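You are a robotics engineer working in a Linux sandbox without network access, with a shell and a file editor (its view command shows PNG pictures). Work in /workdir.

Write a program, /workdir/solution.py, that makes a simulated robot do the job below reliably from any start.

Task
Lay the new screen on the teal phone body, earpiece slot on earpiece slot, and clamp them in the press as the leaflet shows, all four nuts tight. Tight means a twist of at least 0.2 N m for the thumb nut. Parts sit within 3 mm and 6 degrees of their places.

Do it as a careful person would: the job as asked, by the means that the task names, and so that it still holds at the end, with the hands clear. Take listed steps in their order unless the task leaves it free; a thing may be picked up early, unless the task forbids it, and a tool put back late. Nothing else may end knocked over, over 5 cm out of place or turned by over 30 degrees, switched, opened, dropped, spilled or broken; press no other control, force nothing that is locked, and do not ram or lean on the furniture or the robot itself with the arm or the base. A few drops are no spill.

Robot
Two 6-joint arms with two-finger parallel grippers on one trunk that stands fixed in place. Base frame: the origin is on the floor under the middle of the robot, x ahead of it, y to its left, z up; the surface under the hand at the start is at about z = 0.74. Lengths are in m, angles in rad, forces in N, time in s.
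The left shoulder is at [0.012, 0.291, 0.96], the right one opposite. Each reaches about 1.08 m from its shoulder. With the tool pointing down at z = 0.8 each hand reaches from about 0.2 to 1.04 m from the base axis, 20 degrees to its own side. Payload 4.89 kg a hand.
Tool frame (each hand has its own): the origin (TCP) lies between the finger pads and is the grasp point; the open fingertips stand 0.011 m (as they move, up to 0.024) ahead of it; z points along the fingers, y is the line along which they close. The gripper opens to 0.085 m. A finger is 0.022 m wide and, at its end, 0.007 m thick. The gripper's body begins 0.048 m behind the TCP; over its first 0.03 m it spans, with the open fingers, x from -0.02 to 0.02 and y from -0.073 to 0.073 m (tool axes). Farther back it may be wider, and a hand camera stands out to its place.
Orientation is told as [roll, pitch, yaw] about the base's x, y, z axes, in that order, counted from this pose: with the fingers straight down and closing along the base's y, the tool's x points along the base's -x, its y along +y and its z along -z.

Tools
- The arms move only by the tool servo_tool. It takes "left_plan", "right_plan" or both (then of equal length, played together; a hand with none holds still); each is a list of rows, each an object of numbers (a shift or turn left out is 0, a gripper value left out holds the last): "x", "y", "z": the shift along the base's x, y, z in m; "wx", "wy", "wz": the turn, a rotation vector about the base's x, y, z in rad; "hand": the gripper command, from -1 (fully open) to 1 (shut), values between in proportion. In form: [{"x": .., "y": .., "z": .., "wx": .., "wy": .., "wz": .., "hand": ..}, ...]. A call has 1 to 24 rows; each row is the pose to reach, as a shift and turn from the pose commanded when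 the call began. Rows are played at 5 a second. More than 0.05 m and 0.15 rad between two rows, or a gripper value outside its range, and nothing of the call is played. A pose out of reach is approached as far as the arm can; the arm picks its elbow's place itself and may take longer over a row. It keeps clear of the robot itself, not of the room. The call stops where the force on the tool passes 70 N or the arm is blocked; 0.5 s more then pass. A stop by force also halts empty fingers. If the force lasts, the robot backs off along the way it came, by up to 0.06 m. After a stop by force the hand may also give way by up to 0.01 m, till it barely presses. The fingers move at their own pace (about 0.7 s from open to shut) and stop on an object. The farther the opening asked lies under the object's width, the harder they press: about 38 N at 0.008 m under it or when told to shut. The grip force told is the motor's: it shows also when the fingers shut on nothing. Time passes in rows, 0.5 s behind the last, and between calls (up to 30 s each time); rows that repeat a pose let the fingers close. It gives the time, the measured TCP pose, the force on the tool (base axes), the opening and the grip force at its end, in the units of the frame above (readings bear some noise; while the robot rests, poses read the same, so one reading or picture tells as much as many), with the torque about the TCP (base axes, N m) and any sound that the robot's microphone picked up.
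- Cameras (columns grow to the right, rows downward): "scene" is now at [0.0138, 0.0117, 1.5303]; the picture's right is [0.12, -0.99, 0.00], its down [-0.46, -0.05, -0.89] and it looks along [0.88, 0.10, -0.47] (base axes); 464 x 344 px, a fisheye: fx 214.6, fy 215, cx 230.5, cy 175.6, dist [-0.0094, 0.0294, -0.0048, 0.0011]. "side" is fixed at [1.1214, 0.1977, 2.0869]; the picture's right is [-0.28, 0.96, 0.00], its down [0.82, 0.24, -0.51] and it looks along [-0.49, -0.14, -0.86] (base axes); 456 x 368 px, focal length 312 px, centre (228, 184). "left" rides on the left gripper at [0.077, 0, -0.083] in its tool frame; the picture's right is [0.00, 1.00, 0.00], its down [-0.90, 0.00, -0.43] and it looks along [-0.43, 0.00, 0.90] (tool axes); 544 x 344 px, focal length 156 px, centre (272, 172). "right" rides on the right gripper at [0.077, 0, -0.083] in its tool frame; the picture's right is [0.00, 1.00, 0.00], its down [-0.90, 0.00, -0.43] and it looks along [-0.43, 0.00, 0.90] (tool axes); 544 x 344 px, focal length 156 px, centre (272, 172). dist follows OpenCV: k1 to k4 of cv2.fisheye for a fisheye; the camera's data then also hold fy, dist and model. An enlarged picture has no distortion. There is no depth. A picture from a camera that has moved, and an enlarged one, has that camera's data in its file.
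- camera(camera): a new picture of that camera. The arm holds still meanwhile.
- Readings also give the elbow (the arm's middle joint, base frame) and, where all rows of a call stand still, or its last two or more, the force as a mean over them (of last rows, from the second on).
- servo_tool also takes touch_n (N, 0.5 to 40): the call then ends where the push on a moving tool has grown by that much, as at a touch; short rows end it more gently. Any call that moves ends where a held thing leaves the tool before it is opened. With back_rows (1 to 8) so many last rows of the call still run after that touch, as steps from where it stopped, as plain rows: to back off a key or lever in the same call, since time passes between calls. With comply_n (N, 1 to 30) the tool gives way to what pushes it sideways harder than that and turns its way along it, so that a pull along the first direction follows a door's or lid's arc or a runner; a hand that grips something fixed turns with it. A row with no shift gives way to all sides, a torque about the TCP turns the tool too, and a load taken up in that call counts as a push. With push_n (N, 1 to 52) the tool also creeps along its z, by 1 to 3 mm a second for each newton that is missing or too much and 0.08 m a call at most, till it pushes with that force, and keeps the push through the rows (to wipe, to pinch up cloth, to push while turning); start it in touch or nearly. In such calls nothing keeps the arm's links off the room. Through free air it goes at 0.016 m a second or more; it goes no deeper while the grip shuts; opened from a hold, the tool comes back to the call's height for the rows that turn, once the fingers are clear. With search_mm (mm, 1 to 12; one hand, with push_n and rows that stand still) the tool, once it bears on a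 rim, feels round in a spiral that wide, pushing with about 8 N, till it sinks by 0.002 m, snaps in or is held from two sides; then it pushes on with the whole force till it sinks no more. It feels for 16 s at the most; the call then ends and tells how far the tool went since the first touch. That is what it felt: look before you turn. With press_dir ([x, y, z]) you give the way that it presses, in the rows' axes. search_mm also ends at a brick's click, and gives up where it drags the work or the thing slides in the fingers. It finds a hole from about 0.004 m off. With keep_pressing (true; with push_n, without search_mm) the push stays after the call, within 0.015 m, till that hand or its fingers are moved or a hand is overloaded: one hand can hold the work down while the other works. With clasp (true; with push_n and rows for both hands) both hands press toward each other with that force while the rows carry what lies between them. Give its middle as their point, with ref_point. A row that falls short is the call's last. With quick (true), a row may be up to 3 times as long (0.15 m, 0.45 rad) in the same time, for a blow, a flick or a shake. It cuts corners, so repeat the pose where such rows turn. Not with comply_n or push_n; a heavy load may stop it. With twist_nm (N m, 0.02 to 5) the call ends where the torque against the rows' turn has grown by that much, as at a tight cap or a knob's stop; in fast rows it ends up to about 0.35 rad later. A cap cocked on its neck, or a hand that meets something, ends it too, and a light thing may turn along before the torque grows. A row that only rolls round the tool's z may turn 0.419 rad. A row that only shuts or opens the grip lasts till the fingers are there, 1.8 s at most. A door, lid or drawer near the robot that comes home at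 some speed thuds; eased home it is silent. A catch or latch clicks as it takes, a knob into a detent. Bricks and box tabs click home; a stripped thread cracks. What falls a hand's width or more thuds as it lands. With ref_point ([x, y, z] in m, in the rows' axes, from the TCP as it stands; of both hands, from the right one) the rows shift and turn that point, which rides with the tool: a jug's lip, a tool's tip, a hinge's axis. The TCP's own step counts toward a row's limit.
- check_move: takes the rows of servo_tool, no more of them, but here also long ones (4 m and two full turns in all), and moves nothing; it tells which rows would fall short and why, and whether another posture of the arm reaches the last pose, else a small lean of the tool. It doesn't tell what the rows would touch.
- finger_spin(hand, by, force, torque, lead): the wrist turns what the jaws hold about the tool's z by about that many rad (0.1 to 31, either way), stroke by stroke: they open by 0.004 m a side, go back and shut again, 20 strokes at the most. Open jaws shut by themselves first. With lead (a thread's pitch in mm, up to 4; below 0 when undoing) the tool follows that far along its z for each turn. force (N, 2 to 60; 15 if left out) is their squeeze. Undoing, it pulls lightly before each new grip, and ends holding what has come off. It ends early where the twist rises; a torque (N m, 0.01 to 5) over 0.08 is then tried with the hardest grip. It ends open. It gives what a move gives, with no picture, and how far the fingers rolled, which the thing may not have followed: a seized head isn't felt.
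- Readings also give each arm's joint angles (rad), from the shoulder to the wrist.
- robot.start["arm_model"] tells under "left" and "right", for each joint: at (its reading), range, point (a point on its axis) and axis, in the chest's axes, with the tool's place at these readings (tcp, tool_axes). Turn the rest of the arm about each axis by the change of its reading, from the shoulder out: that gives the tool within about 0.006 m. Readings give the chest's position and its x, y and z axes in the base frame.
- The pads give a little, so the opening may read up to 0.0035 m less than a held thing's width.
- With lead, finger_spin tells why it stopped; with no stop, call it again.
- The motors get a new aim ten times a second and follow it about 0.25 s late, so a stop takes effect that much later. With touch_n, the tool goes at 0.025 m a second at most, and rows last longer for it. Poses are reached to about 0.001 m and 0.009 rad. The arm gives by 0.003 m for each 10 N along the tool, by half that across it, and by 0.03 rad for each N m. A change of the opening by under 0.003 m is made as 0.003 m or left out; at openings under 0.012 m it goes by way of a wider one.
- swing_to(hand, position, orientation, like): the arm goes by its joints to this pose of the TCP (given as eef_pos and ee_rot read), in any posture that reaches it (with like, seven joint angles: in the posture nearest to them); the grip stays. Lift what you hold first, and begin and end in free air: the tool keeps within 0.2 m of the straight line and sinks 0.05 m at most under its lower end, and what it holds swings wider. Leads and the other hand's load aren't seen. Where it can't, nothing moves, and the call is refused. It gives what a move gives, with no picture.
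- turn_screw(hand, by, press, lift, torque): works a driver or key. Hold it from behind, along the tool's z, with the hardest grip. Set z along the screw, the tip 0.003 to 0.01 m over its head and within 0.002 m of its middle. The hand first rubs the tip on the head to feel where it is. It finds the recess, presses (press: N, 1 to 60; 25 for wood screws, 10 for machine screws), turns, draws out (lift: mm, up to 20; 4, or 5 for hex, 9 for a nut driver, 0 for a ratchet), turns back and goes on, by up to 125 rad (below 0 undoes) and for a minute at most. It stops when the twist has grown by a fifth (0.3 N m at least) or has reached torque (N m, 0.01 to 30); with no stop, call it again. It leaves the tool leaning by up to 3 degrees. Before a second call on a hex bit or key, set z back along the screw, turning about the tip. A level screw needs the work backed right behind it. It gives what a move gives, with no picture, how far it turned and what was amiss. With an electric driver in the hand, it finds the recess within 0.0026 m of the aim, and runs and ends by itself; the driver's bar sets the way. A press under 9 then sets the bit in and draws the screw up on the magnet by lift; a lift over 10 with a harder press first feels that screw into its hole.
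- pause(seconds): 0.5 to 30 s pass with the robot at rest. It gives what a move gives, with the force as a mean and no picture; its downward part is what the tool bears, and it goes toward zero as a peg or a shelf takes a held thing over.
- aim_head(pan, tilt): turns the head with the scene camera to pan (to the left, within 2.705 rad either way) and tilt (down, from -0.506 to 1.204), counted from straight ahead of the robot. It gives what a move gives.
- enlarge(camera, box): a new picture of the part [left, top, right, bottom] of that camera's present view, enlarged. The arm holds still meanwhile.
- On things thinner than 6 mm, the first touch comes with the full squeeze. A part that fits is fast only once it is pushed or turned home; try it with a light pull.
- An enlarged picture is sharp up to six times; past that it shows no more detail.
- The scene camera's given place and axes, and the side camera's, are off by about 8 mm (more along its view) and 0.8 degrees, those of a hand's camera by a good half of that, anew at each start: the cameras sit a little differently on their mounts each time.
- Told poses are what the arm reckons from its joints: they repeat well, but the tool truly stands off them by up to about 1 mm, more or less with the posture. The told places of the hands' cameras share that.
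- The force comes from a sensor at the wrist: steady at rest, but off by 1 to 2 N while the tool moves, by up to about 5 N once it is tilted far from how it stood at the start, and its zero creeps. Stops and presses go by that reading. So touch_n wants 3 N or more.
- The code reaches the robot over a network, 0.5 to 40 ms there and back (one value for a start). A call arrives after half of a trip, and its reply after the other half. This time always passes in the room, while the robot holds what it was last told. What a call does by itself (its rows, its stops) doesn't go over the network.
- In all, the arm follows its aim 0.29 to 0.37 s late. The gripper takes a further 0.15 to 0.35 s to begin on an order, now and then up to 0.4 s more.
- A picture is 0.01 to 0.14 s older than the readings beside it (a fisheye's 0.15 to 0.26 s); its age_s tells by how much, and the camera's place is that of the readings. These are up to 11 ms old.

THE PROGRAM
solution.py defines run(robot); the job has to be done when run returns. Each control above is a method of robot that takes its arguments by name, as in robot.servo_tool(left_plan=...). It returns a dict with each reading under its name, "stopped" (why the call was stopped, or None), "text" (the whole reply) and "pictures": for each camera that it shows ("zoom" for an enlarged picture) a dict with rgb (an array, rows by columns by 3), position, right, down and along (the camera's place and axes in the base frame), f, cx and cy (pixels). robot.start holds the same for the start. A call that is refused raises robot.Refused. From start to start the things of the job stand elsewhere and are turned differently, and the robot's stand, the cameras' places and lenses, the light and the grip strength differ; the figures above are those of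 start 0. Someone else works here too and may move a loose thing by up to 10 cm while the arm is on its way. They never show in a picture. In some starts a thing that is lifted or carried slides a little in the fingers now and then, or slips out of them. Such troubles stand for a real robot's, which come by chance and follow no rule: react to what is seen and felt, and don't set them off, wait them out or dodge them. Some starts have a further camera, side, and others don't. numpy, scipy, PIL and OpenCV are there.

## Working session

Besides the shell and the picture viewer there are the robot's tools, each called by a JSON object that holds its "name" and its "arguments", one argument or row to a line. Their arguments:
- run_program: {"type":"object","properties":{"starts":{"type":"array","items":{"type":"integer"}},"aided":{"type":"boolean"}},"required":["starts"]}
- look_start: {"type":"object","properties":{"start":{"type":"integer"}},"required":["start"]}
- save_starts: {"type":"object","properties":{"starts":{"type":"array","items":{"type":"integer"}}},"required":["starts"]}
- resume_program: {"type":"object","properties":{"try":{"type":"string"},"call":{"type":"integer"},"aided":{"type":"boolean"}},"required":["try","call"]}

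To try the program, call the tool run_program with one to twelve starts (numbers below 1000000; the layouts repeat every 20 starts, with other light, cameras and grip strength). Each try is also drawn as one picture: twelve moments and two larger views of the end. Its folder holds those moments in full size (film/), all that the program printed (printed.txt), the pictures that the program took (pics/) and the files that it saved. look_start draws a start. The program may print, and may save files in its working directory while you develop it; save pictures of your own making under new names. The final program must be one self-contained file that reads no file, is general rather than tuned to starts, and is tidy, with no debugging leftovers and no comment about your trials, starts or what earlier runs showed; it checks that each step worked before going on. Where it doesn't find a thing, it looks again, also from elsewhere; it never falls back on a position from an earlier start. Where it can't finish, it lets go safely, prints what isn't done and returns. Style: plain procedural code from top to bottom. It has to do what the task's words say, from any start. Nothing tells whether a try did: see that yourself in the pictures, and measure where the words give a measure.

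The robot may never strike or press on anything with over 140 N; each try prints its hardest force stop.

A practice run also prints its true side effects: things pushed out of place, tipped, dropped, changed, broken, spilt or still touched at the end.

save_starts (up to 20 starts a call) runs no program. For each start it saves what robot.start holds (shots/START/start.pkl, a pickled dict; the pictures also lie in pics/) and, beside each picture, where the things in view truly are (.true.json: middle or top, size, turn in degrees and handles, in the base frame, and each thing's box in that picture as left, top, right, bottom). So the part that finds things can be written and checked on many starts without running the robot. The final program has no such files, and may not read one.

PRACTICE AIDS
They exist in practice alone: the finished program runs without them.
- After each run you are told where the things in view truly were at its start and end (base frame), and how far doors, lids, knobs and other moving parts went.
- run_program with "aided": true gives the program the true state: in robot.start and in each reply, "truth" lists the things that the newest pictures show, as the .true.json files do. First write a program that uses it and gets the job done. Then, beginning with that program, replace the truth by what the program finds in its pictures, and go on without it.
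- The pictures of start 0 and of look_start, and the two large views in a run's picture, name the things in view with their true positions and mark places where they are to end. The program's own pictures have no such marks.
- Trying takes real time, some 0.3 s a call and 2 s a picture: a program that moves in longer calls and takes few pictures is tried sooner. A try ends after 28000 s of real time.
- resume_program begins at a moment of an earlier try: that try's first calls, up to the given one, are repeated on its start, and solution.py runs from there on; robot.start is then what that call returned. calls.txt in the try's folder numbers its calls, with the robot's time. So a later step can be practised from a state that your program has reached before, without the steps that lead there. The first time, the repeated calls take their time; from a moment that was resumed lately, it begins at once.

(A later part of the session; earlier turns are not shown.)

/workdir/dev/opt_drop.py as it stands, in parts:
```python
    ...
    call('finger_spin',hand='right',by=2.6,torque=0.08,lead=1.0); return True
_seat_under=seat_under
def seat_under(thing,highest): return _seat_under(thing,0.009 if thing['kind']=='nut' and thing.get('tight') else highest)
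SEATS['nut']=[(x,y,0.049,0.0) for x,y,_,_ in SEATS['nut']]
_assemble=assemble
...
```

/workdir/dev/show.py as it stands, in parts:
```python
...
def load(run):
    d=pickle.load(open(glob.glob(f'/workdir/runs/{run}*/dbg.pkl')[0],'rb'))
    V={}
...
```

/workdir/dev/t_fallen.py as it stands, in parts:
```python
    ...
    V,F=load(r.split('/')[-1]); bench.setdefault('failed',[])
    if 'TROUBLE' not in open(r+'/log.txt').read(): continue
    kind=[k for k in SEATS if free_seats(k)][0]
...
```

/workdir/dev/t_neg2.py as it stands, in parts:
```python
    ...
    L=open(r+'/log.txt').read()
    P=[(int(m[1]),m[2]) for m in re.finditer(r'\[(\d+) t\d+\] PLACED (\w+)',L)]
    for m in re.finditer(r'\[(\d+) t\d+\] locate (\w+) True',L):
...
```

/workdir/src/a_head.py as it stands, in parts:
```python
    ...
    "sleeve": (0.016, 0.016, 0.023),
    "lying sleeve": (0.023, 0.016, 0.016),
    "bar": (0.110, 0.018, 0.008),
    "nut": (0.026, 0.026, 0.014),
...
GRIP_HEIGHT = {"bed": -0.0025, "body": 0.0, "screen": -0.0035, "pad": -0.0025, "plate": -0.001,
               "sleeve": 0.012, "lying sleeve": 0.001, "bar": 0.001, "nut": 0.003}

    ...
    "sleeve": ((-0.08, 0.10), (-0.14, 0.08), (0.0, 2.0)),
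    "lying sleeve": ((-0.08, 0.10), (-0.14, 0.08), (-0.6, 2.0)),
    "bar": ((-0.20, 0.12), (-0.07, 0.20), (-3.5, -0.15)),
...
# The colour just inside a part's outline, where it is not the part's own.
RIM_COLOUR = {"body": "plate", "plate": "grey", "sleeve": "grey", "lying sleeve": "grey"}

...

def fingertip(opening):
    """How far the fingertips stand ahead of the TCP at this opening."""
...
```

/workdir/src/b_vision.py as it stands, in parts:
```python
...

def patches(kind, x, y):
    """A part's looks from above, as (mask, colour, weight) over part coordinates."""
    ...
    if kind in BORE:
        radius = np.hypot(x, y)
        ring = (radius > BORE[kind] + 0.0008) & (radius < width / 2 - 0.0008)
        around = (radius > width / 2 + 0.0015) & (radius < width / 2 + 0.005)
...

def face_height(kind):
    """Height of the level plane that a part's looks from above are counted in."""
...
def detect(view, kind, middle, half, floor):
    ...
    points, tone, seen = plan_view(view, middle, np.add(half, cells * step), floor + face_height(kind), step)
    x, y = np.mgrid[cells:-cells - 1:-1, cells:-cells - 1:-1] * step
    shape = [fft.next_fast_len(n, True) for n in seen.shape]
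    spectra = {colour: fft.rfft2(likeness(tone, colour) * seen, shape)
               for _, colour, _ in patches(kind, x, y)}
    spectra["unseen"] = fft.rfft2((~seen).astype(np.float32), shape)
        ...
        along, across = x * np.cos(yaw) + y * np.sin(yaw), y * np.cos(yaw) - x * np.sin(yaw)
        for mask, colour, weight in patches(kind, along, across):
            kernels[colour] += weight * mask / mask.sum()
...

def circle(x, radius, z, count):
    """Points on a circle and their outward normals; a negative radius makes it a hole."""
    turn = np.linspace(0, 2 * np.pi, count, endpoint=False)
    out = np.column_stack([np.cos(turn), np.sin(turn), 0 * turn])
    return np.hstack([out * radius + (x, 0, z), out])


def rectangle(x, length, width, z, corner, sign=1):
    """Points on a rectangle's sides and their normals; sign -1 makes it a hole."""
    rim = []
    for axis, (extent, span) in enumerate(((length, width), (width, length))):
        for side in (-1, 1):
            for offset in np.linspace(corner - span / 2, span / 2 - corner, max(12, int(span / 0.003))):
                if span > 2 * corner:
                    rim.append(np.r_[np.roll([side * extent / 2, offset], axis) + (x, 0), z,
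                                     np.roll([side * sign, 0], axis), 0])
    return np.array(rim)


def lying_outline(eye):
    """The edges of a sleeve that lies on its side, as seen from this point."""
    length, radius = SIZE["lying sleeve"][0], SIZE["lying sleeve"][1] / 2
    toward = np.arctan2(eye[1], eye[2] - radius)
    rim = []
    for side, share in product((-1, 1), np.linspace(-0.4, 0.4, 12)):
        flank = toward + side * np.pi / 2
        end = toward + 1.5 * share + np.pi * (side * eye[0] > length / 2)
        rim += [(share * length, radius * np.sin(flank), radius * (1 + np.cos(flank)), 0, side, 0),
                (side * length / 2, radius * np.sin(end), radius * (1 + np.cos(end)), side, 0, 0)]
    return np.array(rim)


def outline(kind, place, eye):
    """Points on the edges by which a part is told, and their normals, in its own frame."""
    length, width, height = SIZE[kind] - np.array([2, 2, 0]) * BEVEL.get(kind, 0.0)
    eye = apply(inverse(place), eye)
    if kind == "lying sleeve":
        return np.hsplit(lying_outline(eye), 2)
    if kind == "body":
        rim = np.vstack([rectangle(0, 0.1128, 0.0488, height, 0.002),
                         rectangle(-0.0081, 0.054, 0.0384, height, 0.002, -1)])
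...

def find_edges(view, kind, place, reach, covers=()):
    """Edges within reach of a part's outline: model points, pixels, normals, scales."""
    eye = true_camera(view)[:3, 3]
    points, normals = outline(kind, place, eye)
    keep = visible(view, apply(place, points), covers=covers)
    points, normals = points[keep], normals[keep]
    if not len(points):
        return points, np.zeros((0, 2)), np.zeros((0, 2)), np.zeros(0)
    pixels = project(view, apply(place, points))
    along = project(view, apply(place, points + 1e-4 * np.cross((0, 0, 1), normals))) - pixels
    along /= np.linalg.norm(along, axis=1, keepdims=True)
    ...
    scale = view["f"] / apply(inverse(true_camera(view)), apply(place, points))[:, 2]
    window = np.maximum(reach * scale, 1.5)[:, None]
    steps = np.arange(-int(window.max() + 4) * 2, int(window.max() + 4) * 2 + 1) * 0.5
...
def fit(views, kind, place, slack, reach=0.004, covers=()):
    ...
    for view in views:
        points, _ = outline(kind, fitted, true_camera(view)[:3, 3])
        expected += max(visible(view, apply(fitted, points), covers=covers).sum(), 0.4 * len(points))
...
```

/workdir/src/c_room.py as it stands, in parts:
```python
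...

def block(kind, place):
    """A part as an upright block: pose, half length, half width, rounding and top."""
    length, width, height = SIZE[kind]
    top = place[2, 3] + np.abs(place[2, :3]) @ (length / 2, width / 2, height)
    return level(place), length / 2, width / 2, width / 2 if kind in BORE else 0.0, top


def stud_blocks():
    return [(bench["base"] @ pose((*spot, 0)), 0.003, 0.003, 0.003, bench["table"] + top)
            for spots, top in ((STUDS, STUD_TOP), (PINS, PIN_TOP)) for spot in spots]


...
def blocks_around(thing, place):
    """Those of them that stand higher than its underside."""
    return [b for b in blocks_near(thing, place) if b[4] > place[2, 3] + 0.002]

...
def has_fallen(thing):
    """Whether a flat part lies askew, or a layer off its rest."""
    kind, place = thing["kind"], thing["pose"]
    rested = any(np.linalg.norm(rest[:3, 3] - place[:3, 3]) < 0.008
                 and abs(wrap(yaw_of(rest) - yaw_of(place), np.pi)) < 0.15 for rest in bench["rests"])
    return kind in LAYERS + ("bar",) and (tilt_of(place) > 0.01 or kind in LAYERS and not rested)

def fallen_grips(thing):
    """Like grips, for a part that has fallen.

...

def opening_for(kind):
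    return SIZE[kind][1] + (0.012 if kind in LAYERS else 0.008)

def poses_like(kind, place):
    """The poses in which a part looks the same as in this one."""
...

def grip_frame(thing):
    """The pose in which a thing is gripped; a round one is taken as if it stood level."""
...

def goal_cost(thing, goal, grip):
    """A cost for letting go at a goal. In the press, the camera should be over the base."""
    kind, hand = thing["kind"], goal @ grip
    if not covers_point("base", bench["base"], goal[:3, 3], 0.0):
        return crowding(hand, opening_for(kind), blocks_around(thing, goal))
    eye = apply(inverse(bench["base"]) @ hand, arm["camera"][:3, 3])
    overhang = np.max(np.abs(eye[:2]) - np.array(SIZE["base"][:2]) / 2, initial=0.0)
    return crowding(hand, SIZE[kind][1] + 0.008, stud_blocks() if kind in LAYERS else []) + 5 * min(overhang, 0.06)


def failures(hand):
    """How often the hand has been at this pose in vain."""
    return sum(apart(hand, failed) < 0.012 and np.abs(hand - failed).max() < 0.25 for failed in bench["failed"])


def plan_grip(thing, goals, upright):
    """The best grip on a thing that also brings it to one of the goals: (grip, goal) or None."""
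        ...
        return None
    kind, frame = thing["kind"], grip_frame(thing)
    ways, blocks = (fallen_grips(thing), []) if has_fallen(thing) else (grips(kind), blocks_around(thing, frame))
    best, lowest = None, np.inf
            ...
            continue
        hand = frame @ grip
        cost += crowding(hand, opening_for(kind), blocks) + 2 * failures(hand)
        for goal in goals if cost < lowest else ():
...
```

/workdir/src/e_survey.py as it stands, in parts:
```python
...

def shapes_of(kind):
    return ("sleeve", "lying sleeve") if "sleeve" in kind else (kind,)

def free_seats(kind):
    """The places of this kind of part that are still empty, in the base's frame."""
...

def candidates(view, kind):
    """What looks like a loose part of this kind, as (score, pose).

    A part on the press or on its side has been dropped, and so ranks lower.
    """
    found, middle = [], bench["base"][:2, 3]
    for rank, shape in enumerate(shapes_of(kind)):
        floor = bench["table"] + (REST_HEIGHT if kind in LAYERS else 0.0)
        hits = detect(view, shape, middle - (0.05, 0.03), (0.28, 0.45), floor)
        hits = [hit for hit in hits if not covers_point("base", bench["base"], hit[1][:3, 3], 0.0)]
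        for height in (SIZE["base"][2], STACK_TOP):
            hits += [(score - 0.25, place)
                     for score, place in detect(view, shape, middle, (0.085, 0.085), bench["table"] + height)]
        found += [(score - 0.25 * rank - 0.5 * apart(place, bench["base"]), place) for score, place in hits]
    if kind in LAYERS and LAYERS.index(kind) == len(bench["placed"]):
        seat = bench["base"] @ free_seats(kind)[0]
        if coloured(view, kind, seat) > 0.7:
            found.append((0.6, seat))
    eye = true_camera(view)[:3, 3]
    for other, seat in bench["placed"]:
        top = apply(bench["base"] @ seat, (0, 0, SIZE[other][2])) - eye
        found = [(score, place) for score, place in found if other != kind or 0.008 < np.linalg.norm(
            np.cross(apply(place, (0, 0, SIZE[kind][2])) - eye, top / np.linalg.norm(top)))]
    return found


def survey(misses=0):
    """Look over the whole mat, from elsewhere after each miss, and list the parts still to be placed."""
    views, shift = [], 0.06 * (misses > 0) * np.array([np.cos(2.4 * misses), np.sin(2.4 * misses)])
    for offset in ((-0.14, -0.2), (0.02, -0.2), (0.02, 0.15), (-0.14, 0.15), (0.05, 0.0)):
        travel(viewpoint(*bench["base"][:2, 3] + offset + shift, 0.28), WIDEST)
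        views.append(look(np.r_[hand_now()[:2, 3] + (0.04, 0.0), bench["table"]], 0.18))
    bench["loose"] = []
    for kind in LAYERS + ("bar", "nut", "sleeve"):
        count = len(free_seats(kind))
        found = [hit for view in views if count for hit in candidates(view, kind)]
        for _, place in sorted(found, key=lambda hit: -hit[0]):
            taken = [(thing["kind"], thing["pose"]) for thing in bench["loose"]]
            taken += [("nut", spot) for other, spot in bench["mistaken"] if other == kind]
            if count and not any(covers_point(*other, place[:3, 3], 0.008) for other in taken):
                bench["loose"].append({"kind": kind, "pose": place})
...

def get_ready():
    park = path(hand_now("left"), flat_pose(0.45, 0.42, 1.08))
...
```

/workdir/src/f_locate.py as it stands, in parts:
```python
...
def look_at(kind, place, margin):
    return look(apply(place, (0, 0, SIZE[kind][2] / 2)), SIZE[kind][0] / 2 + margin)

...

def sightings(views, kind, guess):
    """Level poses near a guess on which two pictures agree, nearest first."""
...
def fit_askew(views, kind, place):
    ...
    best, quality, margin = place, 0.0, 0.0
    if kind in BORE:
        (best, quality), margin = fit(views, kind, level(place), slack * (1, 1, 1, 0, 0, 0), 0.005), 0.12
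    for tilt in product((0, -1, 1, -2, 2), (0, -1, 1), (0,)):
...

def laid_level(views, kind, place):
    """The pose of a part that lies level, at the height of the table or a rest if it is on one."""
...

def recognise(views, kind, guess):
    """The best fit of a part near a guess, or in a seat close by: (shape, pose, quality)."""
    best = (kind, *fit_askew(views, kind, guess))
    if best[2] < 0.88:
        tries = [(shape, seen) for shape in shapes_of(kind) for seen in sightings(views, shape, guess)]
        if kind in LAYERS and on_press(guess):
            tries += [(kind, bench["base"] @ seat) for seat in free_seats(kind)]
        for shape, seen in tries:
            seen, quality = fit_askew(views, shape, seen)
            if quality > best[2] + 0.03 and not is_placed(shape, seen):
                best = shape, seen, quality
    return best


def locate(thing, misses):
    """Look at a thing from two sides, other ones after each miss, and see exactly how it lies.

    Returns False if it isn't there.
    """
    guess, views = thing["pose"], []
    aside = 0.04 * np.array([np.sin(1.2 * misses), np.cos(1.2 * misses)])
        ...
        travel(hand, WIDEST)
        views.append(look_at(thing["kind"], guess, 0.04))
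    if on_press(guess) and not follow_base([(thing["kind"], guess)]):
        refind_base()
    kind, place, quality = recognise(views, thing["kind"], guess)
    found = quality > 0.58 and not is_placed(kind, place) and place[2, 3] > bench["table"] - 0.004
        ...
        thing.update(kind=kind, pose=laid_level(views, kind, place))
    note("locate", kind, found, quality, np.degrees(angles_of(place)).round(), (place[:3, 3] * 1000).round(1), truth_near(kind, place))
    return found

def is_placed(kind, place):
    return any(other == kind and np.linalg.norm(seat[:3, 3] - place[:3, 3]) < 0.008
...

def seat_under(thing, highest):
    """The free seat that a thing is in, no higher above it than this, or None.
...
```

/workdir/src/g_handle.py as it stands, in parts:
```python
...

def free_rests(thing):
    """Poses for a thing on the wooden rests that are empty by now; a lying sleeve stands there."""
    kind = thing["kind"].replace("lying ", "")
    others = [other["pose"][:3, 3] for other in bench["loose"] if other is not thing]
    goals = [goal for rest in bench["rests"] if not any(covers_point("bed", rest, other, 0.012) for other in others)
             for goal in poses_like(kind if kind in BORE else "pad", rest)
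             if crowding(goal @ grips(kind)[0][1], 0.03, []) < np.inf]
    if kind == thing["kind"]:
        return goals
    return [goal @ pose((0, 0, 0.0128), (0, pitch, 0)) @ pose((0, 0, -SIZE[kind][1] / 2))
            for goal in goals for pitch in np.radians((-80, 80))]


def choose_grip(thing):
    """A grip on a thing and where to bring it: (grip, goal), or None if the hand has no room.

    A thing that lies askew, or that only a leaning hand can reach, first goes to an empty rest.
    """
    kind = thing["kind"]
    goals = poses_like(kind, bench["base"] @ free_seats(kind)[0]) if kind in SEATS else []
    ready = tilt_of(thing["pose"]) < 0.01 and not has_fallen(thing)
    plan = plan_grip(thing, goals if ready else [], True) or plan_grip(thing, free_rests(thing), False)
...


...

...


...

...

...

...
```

```bash
cd /workdir; rm -rf src_v2; cp -r src src_v2; python3 - <<'E'
def sub(path, pairs):
    s=open(path).read()
    for a,b in pairs:
        if isinstance(a,tuple):
            i=s.index(a[0]); j=s.index(a[1],i); s=s[:i]+b+s[j:]
        else:
            assert s.count(a)==1,(path,a,s.count(a))
            s=s.replace(a,b)
    open(path,'w').write(s)

sub('src/a_head.py',[
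('''    "lying sleeve": (0.023, 0.016, 0.016),\n''',''),
('''"sleeve": 0.012, "lying sleeve": 0.001, "bar"''','''"sleeve": 0.012, "bar"'''),
('''    "lying sleeve": ((-0.08, 0.10), (-0.14, 0.08), (-0.6, 2.0)),''','''    "sleeve's side": ((-0.10, 0.10), (-0.14, 0.08), (-0.6, 2.0)),'''),
(''', "sleeve": "grey", "lying sleeve": "grey"}''',''', "sleeve": "grey"}'''),
('''def fingertip(opening):''','''def middle_of(kind, place):
    return apply(place, (0, 0, SIZE[kind][2] / 2))


def is_tumbled(kind, place):
    """Whether this is a round part that doesn't stand upright."""
    return kind in BORE and tilt_of(place) > 0.12


def footing(kind, place):
    """A level pose under a part's middle. A tumbled one touches it, and leans toward its x."""
    if not is_tumbled(kind, place):
        return level(place)
    _, width, height = SIZE[kind]
    ends = apply(place, [(0, 0, height), (0, 0, height - RIM_HEIGHT[kind])])[:, 2]
    lowest = min(place[2, 3], ends.min() - np.sin(tilt_of(place)) * width / 2)
    return flat_pose(*middle_of(kind, place)[:2], lowest, np.arctan2(place[1, 2], place[0, 2]))


def fingertip(opening):'''),
])

sub('src/b_vision.py',[
(('def patches(','    if kind in BORE:\n        radius'),'''def patches(kind, x, y, tumbled=False):
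    """A part's looks from above, as (mask, colour, weight) over part coordinates."""
    length, width, _ = SIZE[kind]
    radius = np.hypot(x, y)
    if tumbled:
        colour = "sleeve's side" if kind == "sleeve" else kind
        return [(radius < 0.007, colour, 0.6), (radius < 0.012, colour, 0.5),
                ((radius > 0.017) & (radius < 0.021), colour, -1.0)]
'''),
('''        radius = np.hypot(x, y)
        ring =''','''        ring ='''),
(('def face_height','    x, y = np.mgrid[cells'),'''def face_height(kind, tumbled):
    """Height of the plane that a part's looks from above are counted in."""
    return SIZE[kind][2] - (RIM_HEIGHT[kind] / 2 if tumbled else 0.0)


def coloured(view, kind, place):
    """The share of a part's top that has its colour."""
    tumbled = is_tumbled(kind, place)
    x, y = np.meshgrid(np.linspace(-0.5, 0.5, 30) * SIZE[kind][0], np.linspace(-0.5, 0.5, 15) * SIZE[kind][1])
    points = apply(place, np.stack([x, y, 0 * x + face_height(kind, tumbled)], axis=-1))
    mask, colour, _ = patches(kind, x, y, tumbled)[0]
    return likeness(tones(sample(view, project(view, points))), colour)[mask].mean()


def detect(view, kind, middle, half, floor, tumbled=False):
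    """Places where a level part, or a tumbled one, may lie on this floor, as (score, pose), best first."""
    length, width, _ = SIZE[kind]
    step = 0.001 if kind in BORE else 0.002 if width < 0.03 else 0.003
    cells = int(max(np.hypot(length, width) / 2 + 0.008, 0.022) / step)
    points, tone, seen = plan_view(view, middle, np.add(half, cells * step), floor + face_height(kind, tumbled), step)
'''),
('''for _, colour, _ in patches(kind, x, y)}''','''for _, colour, _ in patches(kind, x, y, tumbled)}'''),
('''in patches(kind, along, across):''','''in patches(kind, along, across, tumbled):'''),
(('def circle(','def find_edges'),'''def circle(x, radius, z, count):
    """Points on a circle with their normals and tangents; a negative radius makes it a hole."""
    turn = np.linspace(0, 2 * np.pi, count, endpoint=False)
    out = np.column_stack([np.cos(turn), np.sin(turn), 0 * turn])
    return np.hstack([out * radius + (x, 0, z), out, np.cross((0, 0, 1), out)])


def rectangle(x, length, width, z, corner, sign=1):
    """Points on a rectangle's sides with their normals and tangents; sign -1 makes it a hole."""
    rim = []
    for axis, (extent, span) in enumerate(((length, width), (width, length))):
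        for side in (-1, 1):
            for offset in np.linspace(corner - span / 2, span / 2 - corner, max(12, int(span / 0.003))):
                if span > 2 * corner:
                    rim.append(np.r_[np.roll([side * extent / 2, offset], axis) + (x, 0), z,
                                     np.roll([side * sign, 0], axis), 0, np.roll([0, 1], axis), 0])
    return np.array(rim)


def facing(rim, eye):
    """How squarely the wall under each point of a rim faces the eye, from -1 to 1."""
    return np.sum((eye - rim[:, :3]) * rim[:, 3:6], axis=1) / np.linalg.norm(eye - rim[:, :3], axis=1)


def round_outline(kind, eye):
    """The edges of a round part as seen from this point, on any side of it."""
    radius, height = SIZE[kind][1] / 2 - BEVEL.get(kind, 0.0), SIZE[kind][2]
    ray = eye - (0, 0, face_height(kind, True))
    up, head_on = 1 if ray[2] > 0 else -1, abs(ray[2]) / np.linalg.norm(ray)
    near, far = (height, height - RIM_HEIGHT[kind])[::up]
    face, foot = circle(0, radius, near, 40), circle(0, radius, far, 40)
    toward = facing(face, eye)
    face[:, 5], foot[:, 5] = -up * np.sign(toward), -up
    rim = [face[(toward < 0) | (head_on > 0.5)], foot[toward > 0.3]]
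    if head_on > 0.5:
        rim.append(circle(0, -BORE[kind], height * (up > 0), 20))
    if head_on < 0.65:
        for side, z in product((-1, 1), np.linspace(near, far, 12)[1:-1]):
            out = side * np.cross((0, 0, 1), ray) / np.hypot(*ray[:2])
            rim.append(np.r_[radius * out + (0, 0, z), out, 0, 0, 1])
    return np.vstack(rim)


def outline(kind, place, eye):
    """Points on the edges by which a part is told, their normals and their tangents, in its own frame."""
    length, width, height = SIZE[kind] - np.array([2, 2, 0]) * BEVEL.get(kind, 0.0)
    eye = apply(inverse(place), eye)
    if kind in BORE:
        return np.hsplit(round_outline(kind, eye), 3)
    rim = rectangle(0, length, width, height, 0.006 if kind in LAYERS else 0.002)
    toward = facing(rim, eye)
    if kind == "body":
        rim = np.vstack([rectangle(0, 0.1128, 0.0488, height, 0.002),
                         rectangle(-0.0081, 0.054, 0.0384, height, 0.002, -1)])
    elif kind == "bar":
        rim = np.vstack([rim[toward < 0.03]] + [circle(x, -0.0037, height, 20) for x in (-0.0445, 0.0445)])
    elif kind == "base":
        rim = rim[toward < 0.2]
        rim[:, 2] -= 0.0008
    elif kind != "plate":
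        rim[toward > 0, 2] = 0.0
    if kind == "screen":
        rim = np.vstack([rim, rectangle(SLOT, 0.0036, 0.0165, height, 0.003, -1)])
    return np.hsplit(rim, 3)


'''),
('''    points, normals = outline(kind, place, eye)
    keep = visible(view, apply(place, points), covers=covers)
    points, normals = points[keep], normals[keep]
''','''    points, normals, tangents = outline(kind, place, eye)
    keep = visible(view, apply(place, points), covers=covers)
    points, normals, tangents = points[keep], normals[keep], tangents[keep]
'''),
('points + 1e-4 * np.cross((0, 0, 1), normals)))','points + 1e-4 * tangents))'),
('''        points, _ = outline(kind, fitted, true_camera(view)[:3, 3])''','''        points = outline(kind, fitted, true_camera(view)[:3, 3])[0]'''),
])

sub('src/c_room.py',[
(('def block(','def stud_blocks'),'''def block(kind, place):
    """A part as an upright block: pose, half length, half width, rounding and top."""
    length, width, height = SIZE[kind]
    top = middle_of(kind, place)[2] + np.abs(place[2, :3]) @ SIZE[kind] / 2
    if is_tumbled(kind, place):
        length = width * abs(place[2, 2]) + height * np.sin(tilt_of(place))
    rounding = width / 2 if kind in BORE and abs(place[2, 2]) > 0.99 else 0.0
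    return footing(kind, place), length / 2, width / 2, rounding, top


'''),
('''    """Those of them that stand higher than its underside."""
    return [b for b in blocks_near(thing, place) if b[4] > place[2, 3] + 0.002]''',
'''    """Those of them that stand higher than its underside."""
    return [b for b in blocks_near(thing, place) if b[4] > footing(thing["kind"], place)[2, 3] + 0.002]'''),
('''    """Whether a flat part lies askew, or a layer off its rest."""''','''    """Whether a part lies askew, or a layer off its rest."""'''),
('''    return kind in LAYERS + ("bar",) and (tilt_of(place) > 0.01 or kind in LAYERS and not rested)''',
'''    return tilt_of(place) > 0.01 or kind in LAYERS and not rested'''),
('''    """Like grips, for a part that has fallen.''','''    """Like grips, for a flat part that has fallen.'''),
(('def opening_for','def poses_like'),'''def width_in(kind, grip):
    """A part's size along the line on which the fingers close."""
    return SIZE[kind][np.abs(grip[:3, 1]).argmax()]


def opening_for(kind, grip=np.eye(4)):
    return width_in(kind, grip) + (0.012 if kind in LAYERS else 0.008)


'''),
(('def grip_frame','def failures'),'''def goal_cost(thing, goal, grip):
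    """A cost for letting go at a goal.

    In the press, the camera should be over the base, and round a sleeve the fingers beside the layers.
    """
    kind, hand = thing["kind"], goal @ grip
    if not covers_point("base", bench["base"], goal[:3, 3], 0.0):
        return crowding(hand, opening_for(kind, grip), blocks_around(thing, goal))
    eye = apply(inverse(bench["base"]) @ hand, arm["camera"][:3, 3])
    overhang = np.max(np.abs(eye[:2]) - np.array(SIZE["base"][:2]) / 2, initial=0.0)
    across = abs(hand[:3, 1] @ bench["base"][:3, 1]) if kind == "sleeve" else 0.0
    blocks = stud_blocks() if kind in LAYERS else []
    return crowding(hand, SIZE[kind][1] + 0.008, blocks) + 5 * min(overhang, 0.06) + across


'''),
('''    kind, frame = thing["kind"], grip_frame(thing)
    ways, blocks = (fallen_grips(thing), []) if has_fallen(thing) else (grips(kind), blocks_around(thing, frame))''',
'''    kind, place = thing["kind"], thing["pose"]
    ways, blocks = (fallen_grips(thing), []) if has_fallen(thing) else (grips(kind), blocks_around(thing, place))'''),
('''        hand = frame @ grip
''','''        hand = place @ grip
'''),
])
s=open('src/c_room.py').read()
s+='''

def plan_righting(thing, spots):
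    """A grip on a tumbled thing, and a goal on one of these spots: (grip, goal) or None.

    The hand leans one way to take it and the other way to set it down. If that doesn't
    make it stand, it comes to lie on its side, from where the next grip will.
    """
    kind, place = thing["kind"], thing["pose"]
    foot, blocks, ways = footing(kind, place), blocks_around(thing, place), []
    step = 15 if tilt_of(place) > 3.0 else 90 if abs(place[2, 2]) < 0.25 else 180
    for turn, lean, shift in product(range(0, 360, step), LEANS, (0.0, -0.004, 0.004)):
        fingers = fingers_at(shift - 0.005 * np.sin(lean), 0.001, lean, 0.0, SIZE[kind][1])
        hand = foot @ flat_pose(0, 0, 0, np.radians(turn)) @ fingers
        grip = inverse(place) @ hand
        cost = crowding(hand, opening_for(kind, grip), blocks) + 2 * failures(hand) + 100 * abs(shift)
        for after in LEANS[LEANS > -0.75] if cost < np.inf else ():
            turned = pose((0, 0, 0), (0, after, 0)) @ inverse(grip)
            tilt = tilt_of(turned)
            if tilt < 0.2 or -0.1 < tilt - np.pi / 2 < 0.2:
                ways.append((cost + lean ** 2 + after ** 2 + 4 * tilt, grip, turned))
    for _, grip, turned in sorted(ways, key=lambda way: way[0]) if spots else ():
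        goals = [spot @ pose(-footing(kind, turned)[:3, 3]) @ turned for spot in spots]
        costs = [goal_cost(thing, goal, grip) for goal in goals]
        if min(costs) < np.inf:
            return grip, goals[np.argmin(costs)]
    return None
'''
open('src/c_room.py','w').write(s)

sub('src/e_survey.py',[
(('def shapes_of','def free_seats'),''),
(('def candidates','def get_ready'),'''def candidates(view, kind):
    """What looks like a loose part of this kind, as (score, pose).

    A part on the press or on its side has been dropped, and so ranks lower.
    """
    found, middle = [], bench["base"][:2, 3]
    for tumbled in (False, True) if kind in BORE else (False,):
        floor = bench["table"] + (REST_HEIGHT if kind in LAYERS else 0.0)
        hits = detect(view, kind, middle - (0.05, 0.03), (0.28, 0.45), floor, tumbled)
        hits = [hit for hit in hits if not covers_point("base", bench["base"], hit[1][:3, 3], 0.0)]
        for floor in bench["table"] + np.array([SIZE["base"][2], STACK_TOP]):
            hits += [(score - 0.25, place) for score, place in detect(view, kind, middle, (0.085, 0.085), floor, tumbled)]
        found += [(score - 0.3 * tumbled - 0.5 * apart(place, bench["base"]), place) for score, place in hits]
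    if kind in LAYERS and LAYERS.index(kind) == len(bench["placed"]):
        seat = bench["base"] @ free_seats(kind)[0]
        if coloured(view, kind, seat) > 0.7:
            found.append((0.6, seat))
    eye = true_camera(view)[:3, 3]
    for other, seat in bench["placed"]:
        ray = middle_of(other, bench["base"] @ seat) - eye
        found = [(score, place) for score, place in found if other != kind or 0.011 < np.linalg.norm(
            np.cross(middle_of(kind, place) - eye, ray / np.linalg.norm(ray)))]
    return found


def doubts(kind, place):
    """How often something at this place has turned out not to be such a part."""
    return sum(other == kind and apart(spot, place) < 0.02 for other, spot in bench["mistaken"])


def survey(misses=0):
    """Look over the whole mat, from elsewhere after each miss, and list the parts still to be placed.

    What else looks like a part before the work has begun is something else.
    """
    views, shift = [], 0.06 * (misses > 0) * np.array([np.cos(2.4 * misses), np.sin(2.4 * misses)])
    for offset in ((-0.14, -0.2), (0.02, -0.2), (0.02, 0.15), (-0.14, 0.15), (0.05, 0.0)):
        travel(viewpoint(*bench["base"][:2, 3] + offset + shift, 0.28), WIDEST)
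        views.append(look(np.r_[hand_now()[:2, 3] + (0.04, 0.0), bench["table"]], 0.18))
    bench["loose"] = []
    for kind in LAYERS + ("bar", "nut", "sleeve"):
        count = len(free_seats(kind))
        found = [hit for view in views if count for hit in candidates(view, kind)]
        for _, place in sorted(found, key=lambda hit: 0.35 * doubts(kind, hit[1]) - hit[0]):
            if any(covers_point(thing["kind"], thing["pose"], place[:3, 3], 0.008) for thing in bench["loose"]):
                continue
            if count:
                bench["loose"].append({"kind": kind, "pose": place})
                count -= 1
            elif not bench["rests"] and not doubts(kind, place):
                bench["mistaken"].append((kind, place))
    return views


'''),
])

sub('src/f_locate.py',[
('return look(apply(place, (0, 0, SIZE[kind][2] / 2)), SIZE','return look(middle_of(kind, place), SIZE'),
(('def sightings','def laid_level'),'''def sightings(views, kind, guess, tumbled):
    """Level poses near a guess on which two pictures agree, nearest first."""
    eyes = [true_camera(view)[:3, 3] for view in views]
    top, foot = np.array([0, 0, face_height(kind, tumbled)]), footing(kind, guess)
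    hits = [detect(view, kind, foot[:2, 3], (0.04, 0.04), foot[2, 3], tumbled)[:3] for view in views]
    found = []
    for (_, first), (_, second) in product(*hits):
        rays = np.column_stack([first[:3, 3] + top - eyes[0], eyes[1] - second[:3, 3] - top])
        shares = np.linalg.lstsq(rays, eyes[1] - eyes[0], rcond=None)[0]
        point = eyes[0] + shares[0] * rays[:, 0] - top
        miss = np.linalg.norm(rays @ shares - eyes[1] + eyes[0])
        if miss < 0.008 and -0.02 < point[2] - bench["table"] < 0.08:
            found.append(flat_pose(*point, yaw_of(first)))
    return sorted(found, key=lambda place: apart(place, foot))


def fit_flat(views, kind, place):
    """Fit a flat part that may lie at any height and tilt."""
    slack, best = np.array([0.008, 0.008, 0.008, 0.3, 0.3, 0.1]), (place, 0.0)
    for tilt in product((0, -1, 1, -2, 2), (0, -1, 1), (0,)):
        if best[1] < 0.8:
            tried = fit(views, kind, place @ pose((0, 0, 0), tilt * slack[3:]), slack, 0.005)
            best = max(best, tried, key=lambda fitted: fitted[1])
    return fit(views, kind, earpiece_first(views, best[0]), slack, 0.002) if kind == "screen" else best


def fit_round(views, kind, place):
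    """Fit a round part that may stand, lie or lean. Any but upright has to fit clearly better."""
    middle = pose((0, 0, face_height(kind, True)))
    turns = [(0, 0), (180, 0)] + list(product((90, 42), range(0, 360, 30)))
    best = place, 0.0
    for number, (tilt, yaw) in enumerate(turns):
        if number > 1 and best[1] > 0.75 or number and best[1] > 0.58 and seat_under(kind, best[0], 0.009) is not None:
            break
        start = hand_pose((place @ middle)[:3, 3], np.radians((0, tilt, yaw))) @ inverse(middle)
        if kind == "sleeve" and tilt == 180:
            continue
        free = 0.3 * (number > 1)
        tried, quality = fit(views, kind, start, (0.008, 0.008, 0.008, free, free, 0.0), 0.005)
        best = max(best, (tried, quality - (0.12 if free else 0.04 * number)), key=lambda fitted: fitted[1])
    if kind == "sleeve" and tilt_of(best[0]) > np.pi / 2:
        return best[0] @ pose((0, 0, SIZE[kind][2]), (np.pi, 0, 0)), best[1]
    return best


def fit_loose(views, kind, place):
    """Fit a part however it lies. A wrong colour spoils the quality, as does a place inside something else."""
    place, quality = (fit_round if kind in BORE else fit_flat)(views, kind, place)
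    solid = [block(*part) for part in placed_parts() + [("base", bench["base"])]]
    if sunk(footing(kind, place)[None, :3, 3], solid) > 0.003:
        return place, 0.0
    colour = np.mean([coloured(view, kind, place) for view in views])
    return place, quality * np.interp(colour, (0.45, 0.7), (0.0, 1.0))


'''),
(('def recognise','def locate(thing'),'''def recognise(views, kind, guess):
    """The best fit of a part near a guess, or in its seat close by: (pose, quality)."""
    best = fit_loose(views, kind, guess)
    if best[1] < 0.85:
        places = sightings(views, kind, guess, False)
        if kind in BORE:
            places += sightings(views, kind, guess, True)
        if kind in LAYERS and on_press(guess):
            places += [bench["base"] @ seat for seat in free_seats(kind)]
        for place in places:
            tried = fit_loose(views, kind, place)
            if tried[1] > best[1] + 0.03:
                best = tried
    return best


'''),
('''    guess, views = thing["pose"], []''','''    kind, guess, views = thing["kind"], thing["pose"], []'''),
('look_at(thing["kind"], guess, 0.04)','look_at(kind, guess, 0.04)'),
('follow_base([(thing["kind"], guess)])','follow_base([(kind, guess)])'),
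(('    kind, place, quality = recognise','    note("locate"'),'''    place, quality = recognise(views, kind, guess)
    found = quality > 0.58
    if found:
        thing["pose"] = laid_level(views, kind, place)
'''),
(('def is_placed','def seat_under'),''),
])
s=open('src/f_locate.py').read()
s=s[:s.index('def seat_under')]+'''def seat_under(kind, place, highest):
    """The free seat that a part at this place is in, no higher above it than this, or None.

    The screen's edges are dark on dark there, so its height alone tells that it lies flat.
    """
    for seat in free_seats(kind):
        for wanted in poses_like(kind, bench["base"] @ seat):
            off = inverse(wanted) @ place
            centred = np.linalg.norm(off[:2, 3]) < (0.006 if kind in BORE else 0.0028)
            flat = kind == "screen" or tilt_of(off) < (0.3 if kind in BORE else 0.05)
            if centred and flat and (kind in BORE or abs(yaw_of(off)) < 0.07) and -0.004 < off[2, 3] < highest:
                return seat
    return None
'''
open('src/f_locate.py','w').write(s)

sub('src/g_handle.py',[
(('def free_rests','def pushes'),'''def free_rests(thing):
    """Poses for a thing on the wooden rests that are empty by now."""
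    kind = thing["kind"]
    others = [other["pose"][:3, 3] for other in bench["loose"] if other is not thing]
    return [goal for rest in bench["rests"] if not any(covers_point("bed", rest, other, 0.012) for other in others)
            for goal in poses_like(kind if kind in BORE else "pad", rest)
            if crowding(goal @ grips(kind)[0][1], 0.03, []) < np.inf]


def choose_grip(thing):
    """A grip on a thing and where to bring it: (grip, goal), or None if the hand has no room.

    A thing that lies askew, or that only a leaning hand can reach, first goes to an empty rest.
    """
    kind = thing["kind"]
    if is_tumbled(kind, thing["pose"]):
        return plan_righting(thing, free_rests(thing))
    goals = poses_like(kind, bench["base"] @ free_seats(kind)[0])
    plan = plan_grip(thing, [] if has_fallen(thing) else goals, True) or plan_grip(thing, free_rests(thing), False)
    return plan or (plan_grip(thing, goals, False) if kind in LAYERS and tilt_of(thing["pose"]) < 0.01 else None)


'''),
('''    kind, place = thing["kind"], level(thing["pose"])
    blocks = blocks_around(thing, place)
    rim = apply(place, rectangle(0, *SIZE[kind][:2], 0.0, 0.001)[:, :3])
    for distance, way in product((0.02, 0.04, 0.06, 0.09), range(0, 360, 30 if kind in BORE else 90)):
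        frame = place @ flat_pose(0, 0, 0, np.radians(way))
        depth, face = SIZE[kind][:2] if way % 180 == 0 else SIZE[kind][1::-1]
''','''    own, blocks = block(thing["kind"], thing["pose"]), blocks_around(thing, thing["pose"])
    place, length, width, rounding, top = own
    rim = apply(place, (circle(0, width, 0, 16) if rounding else rectangle(0, 2 * length, 2 * width, 0, 0.001))[:, :3])
    for distance, way in product((0.02, 0.04, 0.06, 0.09), range(0, 360, 30 if rounding else 90)):
        frame = place @ flat_pose(0, 0, 0, np.radians(way))
        depth, face = (length, width) if way % 180 == 0 else (width, length)
'''),
('min(0.45 * face, 0.04)','min(0.9 * face, 0.04)'),
('behind = depth / 2 + 0.015 + SIZE[kind][2] * abs(np.tan(lean))','behind = depth + 0.015 + min(top - place[2, 3], 0.023) * abs(np.tan(lean))'),
('blocks + [block(kind, place)])','blocks + [own])'),
('(hand, opening, shift @ place), cost','(hand, opening, shift @ thing["pose"]), cost'),
(('def holding','def slide_slack'),'''def holding(kind):
    widths = SIZE[kind][1:] if kind in BORE else SIZE[kind][1:2]
    return any(-0.006 < opening_now() - width < 0.003 for width in widths) and arm["reply"]["right_grasp_force"] > 4


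'''),
('''    kind, place = thing["kind"], grip_frame(thing)''','''    kind, place = thing["kind"], thing["pose"]'''),
('''hand[2, 3] + 0.04)), opening_for(kind)):''','''hand[2, 3] + 0.04)), opening_for(kind, grip)):'''),
('''    set_opening(SIZE[kind][1] - 0.008)
    if not holding(kind):''','''    set_opening(width_in(kind, grip) - 0.008)
    if not holding(kind):'''),
('''    points, _ = outline(kind, before, true_camera(view)[:3, 3])''','''    points = outline(kind, before, true_camera(view)[:3, 3])[0]'''),
(('def let_go','def sink'),'''def let_go(opening):
    """Open the fingers so far and take the hand up."""
    if opening_now() < opening - 0.003:
        set_opening(opening)
    arm["taken at"] = None
    rise(travel_height() + 0.005)


def carry(thing, held, goal):
    """Bring the held thing over a goal. If it is lost on the way, note where."""
    kind = thing["kind"]
    hover = at_height(goal, bench["table"] + STUD_TOP + 0.022) @ inverse(held["pose"])
    if holding(kind):
        travel(hover)
    if not holding(kind):
        thing["pose"] = at_height(footing(kind, hand_now() @ held["pose"]), bench["table"] + BOARD_HEIGHT)
    return holding(kind) and apart(hand_now(), hover) < 0.01


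def set_aside(thing, held, goal):
    """Set the held thing down at a goal or, if the way is blocked, where it was taken from."""
    for place in (goal, thing["pose"]):
        if holding(thing["kind"]) and carry(thing, held, place):
            lower(place @ inverse(held["pose"]))
            thing["pose"] = place
            return


'''),
('''        gap = hand_now()[2, 3] - hand[2, 3]
        note("search", gap, arm["reply"]["stopped"])
''','''        gap = hand_now()[2, 3] - hand[2, 3]
        note("search", gap, arm["reply"]["stopped"])
        if kind == "sleeve":
            rise(hand[2, 3])
'''),
('''    The pins' cones guide a layer in. A part with a bore feels round for its stud.
''','''    The pins' cones guide a layer in. A part with a bore feels round for its stud;
    fingers that have followed a sleeve down come back above the layers before they open.
'''),
('''        if not carry(thing, held, bench["base"] @ seat):
            return False
''','''        if not carry(thing, held, bench["base"] @ seat):
            break
'''),
('''if thing["kind"] in shapes_of(kind)]''','''if thing["kind"] == kind]'''),
('''np.degrees(angles_of(grip_frame(thing) @ grip)).round(), goal[:3, 3])''','''np.degrees(angles_of(thing["pose"] @ grip)).round(), goal[:3, 3], np.degrees(angles_of(goal @ grip)).round(), round(np.degrees(tilt_of(goal))))'''),
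('''bench["failed"].append(grip_frame(thing) @ grip)''','''bench["failed"].append(thing["pose"] @ grip)'''),
('''            thing["tight"] = screw_down()
    let_go(kind)''','''            thing["tight"] = screw_down()
    let_go(opening_for(kind, grip))'''),
('''and screw_down()
            let_go(kind)''','''and screw_down()
            let_go(opening_for(kind))'''),
('''                bench["mistaken"] = bench["mistaken"][-2:] + [(kind, thing["pose"])]''','''                bench["mistaken"].append((kind, thing["pose"]))'''),
('seat_under(thing, 0.004 if','seat_under(kind, thing["pose"], 0.004 if'),
('seat_under(thing, 0.009)','seat_under(kind, thing["pose"], 0.009)'),
('''def put_back():''','''def check_plate():
    """Look whether the plate is still in its seat, and put it right if it is not."""
    bench["placed"] = [(kind, seat) for kind, seat in bench["placed"] if kind != "plate"]
    bench["loose"].append({"kind": "plate", "pose": bench["base"] @ free_seats("plate")[0], "handled": True})
    assemble("plate")


def put_back():'''),
('''        for kind in SEATS:
            assemble(kind)
''','''        for kind in LAYERS + ("sleeve",):
            assemble(kind)
        check_plate()
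        assemble("bar")
        assemble("nut")
'''),
])
sub('dev/opt_drop.py',[
('''def seat_under(thing,highest): return _seat_under(thing,0.009 if thing['kind']=='nut' and thing.get('tight') else highest)\n''',''),
('''_seat_under=seat_under\n''',''),
])
E
./build.sh; grep -n "lying\|grip_frame\|shapes_of\|is_placed\|fit_askew" src/*.py; python3 -m pyflakes solution.py 2>/dev/null | head
```

```text
1637 solution.py
src/z_debug.py:28:    T=[t for t in _views[-1]['truth'] or [] if _NAME.get(t['name'])==kind.replace('lying ','')]
```

```bash
cd /workdir; python3 - <<'E'
s=open('src/g_handle.py').read()
s=s.replace('''(hand, opening, shift @ thing["pose"]), cost''','''(hand, opening, shift @ (thing["pose"] if thing["kind"] in BORE else place)), cost''')
open('src/g_handle.py','w').write(s)
E
cat > dev/t_rec.py <<'E'
# replay all two-view looks of some runs through recognise()
from show import *
import re
def note(*a): pass
kinds=sys.argv[2].split(','); verbose=len(sys.argv)>3
rows=[]; ims=[]
for r in sorted(x for p in sys.argv[1].split(',') for x in glob.glob(f'/workdir/runs/{p}*')):
    if not glob.glob(r+'/dbg.pkl'): continue
    V,F=load(r.split('/')[-1]); seen=set(); placed=list(bench['placed'])
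    pn=[int(m) for m in re.findall(r'\[(\d+) t\d+\] PLACED',open(r+'/log.txt').read())]; rep={}
    for f in F:
        if len(f.get('ns',[]))!=2 or tuple(f['ns']) in seen: continue
        seen.add(tuple(f['ns'])); views=[V[n] for n in f['ns']]; k=f['kind'].replace('lying ','')
        if k not in kinds: continue
        T=[t for t in views[-1]['truth'] or [] if NAME.get(t['name'])==k] or [dict(centre=np.zeros(3),tilt=-1)]
        t=min(T,key=lambda t:np.linalg.norm(t['centre'][:2]-f['guess'][:2,3]))
        d0=np.linalg.norm(t['centre'][:2]-f['guess'][:2,3])
        key=tuple(np.round(f['guess'][:2,3]/0.01)); rep[key]=rep.get(key,0)+1
        if rep[key]>3: continue
        b=[g for g in F if g['kind']=='base' and g['n']<=f['n']+1 and g['q']>0.6]
        bench['base']=level(b[-1]['pose']); bench['base'][2,3]=bench['table']; bench['placed']=placed[:sum(n<f['n'] for n in pn)]; bench['white']=f['white']
        guess=f['guess'] if 'lying' not in f['kind'] else level(f['guess'])
        t0=time.time(); p,q=recognise(views,k,guess); dt=time.time()-t0
        t=min(T,key=lambda t:np.linalg.norm(t['centre'][:2]-p[:2,3])) if q>0.58 else t
        e=(middle_of(k,p)-t['centre'])*1000; tt=min(t['tilt'],180-t['tilt']) if k=='sleeve' else t['tilt']
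        rows.append((r[-11:],f['ns'][-1],k,d0,tt,q,e,np.degrees(tilt_of(p)),dt))
        bad=np.linalg.norm(e)>3.5 or abs(np.degrees(tilt_of(p))-tt)>8
        isplaced=any(o==k and np.linalg.norm(middle_of(k,s)-t['centre'])<0.008 for o,s in placed_parts())
        if (q>0.58 and bad) or (q<=0.58 and d0<0.04 and not isplaced) or tt>5 and verbose or 0.45<q<0.66:
            print(r[-11:],f['ns'][-1],k,f"d0 {d0*1000:.0f} tilt {tt} -> q {q:.2f} e {e.round(1)} tilt {np.degrees(tilt_of(p)):.0f} {dt:.1f}s",'WRONG' if q>0.58 and bad else 'miss' if q<=0.58 else 'ok',flush=True)
print(len(rows),'looks; tilted',sum(r[4]>2 for r in rows),'found',sum(r[5]>0.58 for r in rows),'mean q',np.mean([r[5] for r in rows if r[5]>0.58]),'time',np.mean([r[-1] for r in rows]),np.max([r[-1] for r in rows]))
E
cd dev; (python3 t_rec.py 024 nut v > /tmp/a.txt 2>&1 &) ; time python3 t_rec.py 024 sleeve v; cat /tmp/a.txt
```

```text
024_start83 288 sleeve d0 1 tilt 66 -> q 0.86 e [ 0.2  0.2 -0.1] tilt 68 1.1s ok
024_start83 298 sleeve d0 7 tilt 90 -> q 0.86 e [-0.4  0.6  0.1] tilt 89 0.2s ok
024_start83 307 sleeve d0 11 tilt 90 -> q 0.84 e [-0.7 -0.1  1.2] tilt 90 1.7s ok
024_start86 266 sleeve d0 1 tilt 90 -> q 0.84 e [0.4 1.  0.1] tilt 88 0.2s ok
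024_start89 246 sleeve d0 79 tilt 90 -> q 0.40 e [ 85.7 -42.5  58. ] tilt 80 7.5s miss
024_start89 313 sleeve d0 4 tilt 90 -> q 0.69 e [-0.4  0.7  1.7] tilt 88 4.0s ok
024_start89 324 sleeve d0 21 tilt 90 -> q 0.84 e [ 0.2  0.6 -0. ] tilt 90 1.4s ok
024_start89 333 sleeve d0 7 tilt 90 -> q 0.78 e [-0.6 -0.1  0.6] tilt 89 0.4s ok
024_start89 342 sleeve d0 18 tilt 90 -> q 0.72 e [ 0.4  0.1 -0.1] tilt 87 4.3s ok
024_start89 353 sleeve d0 22 tilt 90 -> q 0.75 e [-0.1  0.3  0.6] tilt 90 4.7s ok
024_start89 362 sleeve d0 22 tilt 90 -> q 0.61 e [-0.7  0.7  1.3] tilt 87 4.2s ok
024_start89 373 sleeve d0 20 tilt 90 -> q 0.59 e [-0.2  0.9  0.4] tilt 88 4.2s ok
024_start89 382 sleeve d0 1 tilt 90 -> q 0.85 e [-0.7  0.6  0.6] tilt 89 0.2s ok
024_start92 202 sleeve d0 39 tilt 0 -> q 0.27 e [ -1.3 -16.1  36.8] tilt 81 8.3s miss
024_start97 171 sleeve d0 46 tilt 90 -> q 0.26 e [14.4 -4.5 26.1] tilt 89 6.8s miss
024_start97 220 sleeve d0 61 tilt 90 -> q 0.37 e [17.7 39.9 46.2] tilt 69 10.0s miss
024_start97 301 sleeve d0 8 tilt 90 -> q 0.88 e [ 0.6 -0.8 -0.7] tilt 89 4.1s ok
024_start97 306 sleeve d0 1 tilt 90 -> q 0.75 e [ 0.3 -0.8  0.3] tilt 89 6.2s ok
024_start97 311 sleeve d0 1 tilt 90 -> q 0.88 e [ 0.5 -0.4 -0.2] tilt 87 0.3s ok
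024_start97 316 sleeve d0 1 tilt 90 -> q 0.88 e [ 0.2 -0.6  1. ] tilt 89 0.4s ok
118 looks; tilted 19 found 75 mean q 0.9249881007627899 time 3.0230283777592546 79.70719909667969
real	6m9.597s
user	4m53.625s
sys	0m21.752s
```

```bash
sleep 20; cat /tmp/a.txt; free -g; ps aux | grep t_rec | head -3
```

```text
               total        used        free      shared  buff/cache   available
Mem:               3           0           3           0           0           3
Swap:              0           0           0
agent     6481  0.0  0.0   4320  2644 ?        S    01:17   0:00 grep t_rec
```

```bash
cd /workdir; python3 - <<'E'
s=open('src/b_vision.py').read()
s=s.replace("window = np.maximum(reach * scale, 1.5)[:, None]","window = np.clip(reach * scale, 1.5, 50)[:, None]")
open('src/b_vision.py','w').write(s)
E
cd dev; /usr/bin/time -v python3 t_rec.py 024 nut v 2>&1 | grep -v "^\s[A-Z]" ; 
```

```text
bash: line 150: /usr/bin/time: No such file or directory
```

```bash
cd /workdir/dev; time python3 t_rec.py 024 nut v 2>&1; ls -la ../runs/024_*/dbg.pkl
```

```text
024_start83 454 nut d0 20 tilt 33 -> q 0.86 e [-0.4  0.2  0.3] tilt 32 3.9s ok
024_start83 466 nut d0 7 tilt 90 -> q 0.45 e [-0.5 -4.4 12.3] tilt 101 3.2s miss
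024_start83 532 nut d0 2 tilt 180 -> q 0.82 e [-0.5  0.2  0.2] tilt 180 0.2s ok
024_start83 546 nut d0 17 tilt 90 -> q 0.52 e [ 1.3 -5.1  0.6] tilt 86 3.4s miss
024_start83 561 nut d0 20 tilt 90 -> q 0.28 e [-1.2 -2.6 17.4] tilt 88 3.4s miss
024_start83 660 nut d0 2 tilt 180 -> q 0.83 e [-0.6  0.2  1.2] tilt 180 0.3s ok
024_start83 684 nut d0 17 tilt 90 -> q 0.60 e [-1.1  0.6  2. ] tilt 93 3.3s ok
024_start83 699 nut d0 21 tilt 90 -> q 0.48 e [-1.8  1.6  1.7] tilt 97 3.2s miss
024_start83 757 nut d0 2 tilt 180 -> q 0.83 e [-0.3  0.4  0.2] tilt 180 0.2s ok
024_start83 771 nut d0 14 tilt 90 -> q 0.42 e [-7.1 -7.2  9.4] tilt 98 3.2s miss
024_start83 786 nut d0 19 tilt 90 -> q 0.36 e [-4.  -5.8  9.8] tilt 65 3.3s miss
024_start83 848 nut d0 17 tilt 90 -> q 0.57 e [ 0.2 -5.6  1.7] tilt 88 3.3s miss
024_start83 863 nut d0 21 tilt 90 -> q 0.43 e [ 2.1 -3.5  4.5] tilt 85 3.1s miss
024_start83 887 nut d0 17 tilt 90 -> q 0.45 e [-0.1 -3.9  2.9] tilt 83 3.4s miss
024_start86 541 nut d0 67 tilt 42 -> q 0.00 e [65.9 21.   3.2] tilt 0 1.4s miss
024_start86 555 nut d0 3 tilt 42 -> q 0.82 e [ 0.9  0.3 -0.5] tilt 40 4.0s ok
024_start86 567 nut d0 1 tilt 42 -> q 0.79 e [-0.3  0.3  0.4] tilt 40 4.3s ok
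024_start86 577 nut d0 9 tilt 90 -> q 0.79 e [ 2.6 -4.8  0. ] tilt 87 2.2s WRONG
024_start86 614 nut d0 11 tilt 90 -> q 0.64 e [-0.5  0.3  1.2] tilt 88 3.6s ok
024_start89 604 nut d0 1 tilt 180 -> q 0.88 e [0.2 0.8 0.3] tilt 180 0.1s ok
024_start89 618 nut d0 30 tilt 180 -> q 0.78 e [ 0.6  0.7 -1.6] tilt 180 1.5s ok
024_start89 632 nut d0 41 tilt 180 -> q 0.88 e [0.2 0.8 0.8] tilt 180 0.5s ok
024_start89 849 nut d0 23 tilt 180 -> q 0.83 e [0.1 0.8 0.6] tilt 180 1.5s ok
024_start89 863 nut d0 2 tilt 180 -> q 0.85 e [ 0.3  0.8 -0.4] tilt 180 0.1s ok
024_start89 907 nut d0 31 tilt 180 -> q 0.87 e [-0.3  0.9  1.5] tilt 180 1.7s ok
024_start89 941 nut d0 42 tilt 180 -> q 0.81 e [0.2 0.5 1.3] tilt 180 0.4s ok
54 looks; tilted 26 found 37 mean q 0.8741973193333563 time 1.4321794289129752 4.364722490310669
-rw-r--r-- 1 agent agent 124435993 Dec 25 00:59 ../runs/024_start82/dbg.pkl
-rw-r--r-- 1 agent agent  86871193 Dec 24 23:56 ../runs/024_start83/dbg.pkl
-rw-r--r-- 1 agent agent  96781564 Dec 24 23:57 ../runs/024_start86/dbg.pkl
-rw-r--r-- 1 agent agent 107697969 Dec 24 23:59 ../runs/024_start89/dbg.pkl
-rw-r--r-- 1 agent agent  63644232 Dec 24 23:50 ../runs/024_start92/dbg.pkl
-rw-r--r-- 1 agent agent  36731166 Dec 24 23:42 ../runs/024_start97/dbg.pkl
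real	1m30.566s
user	1m27.169s
sys	0m3.043s
```

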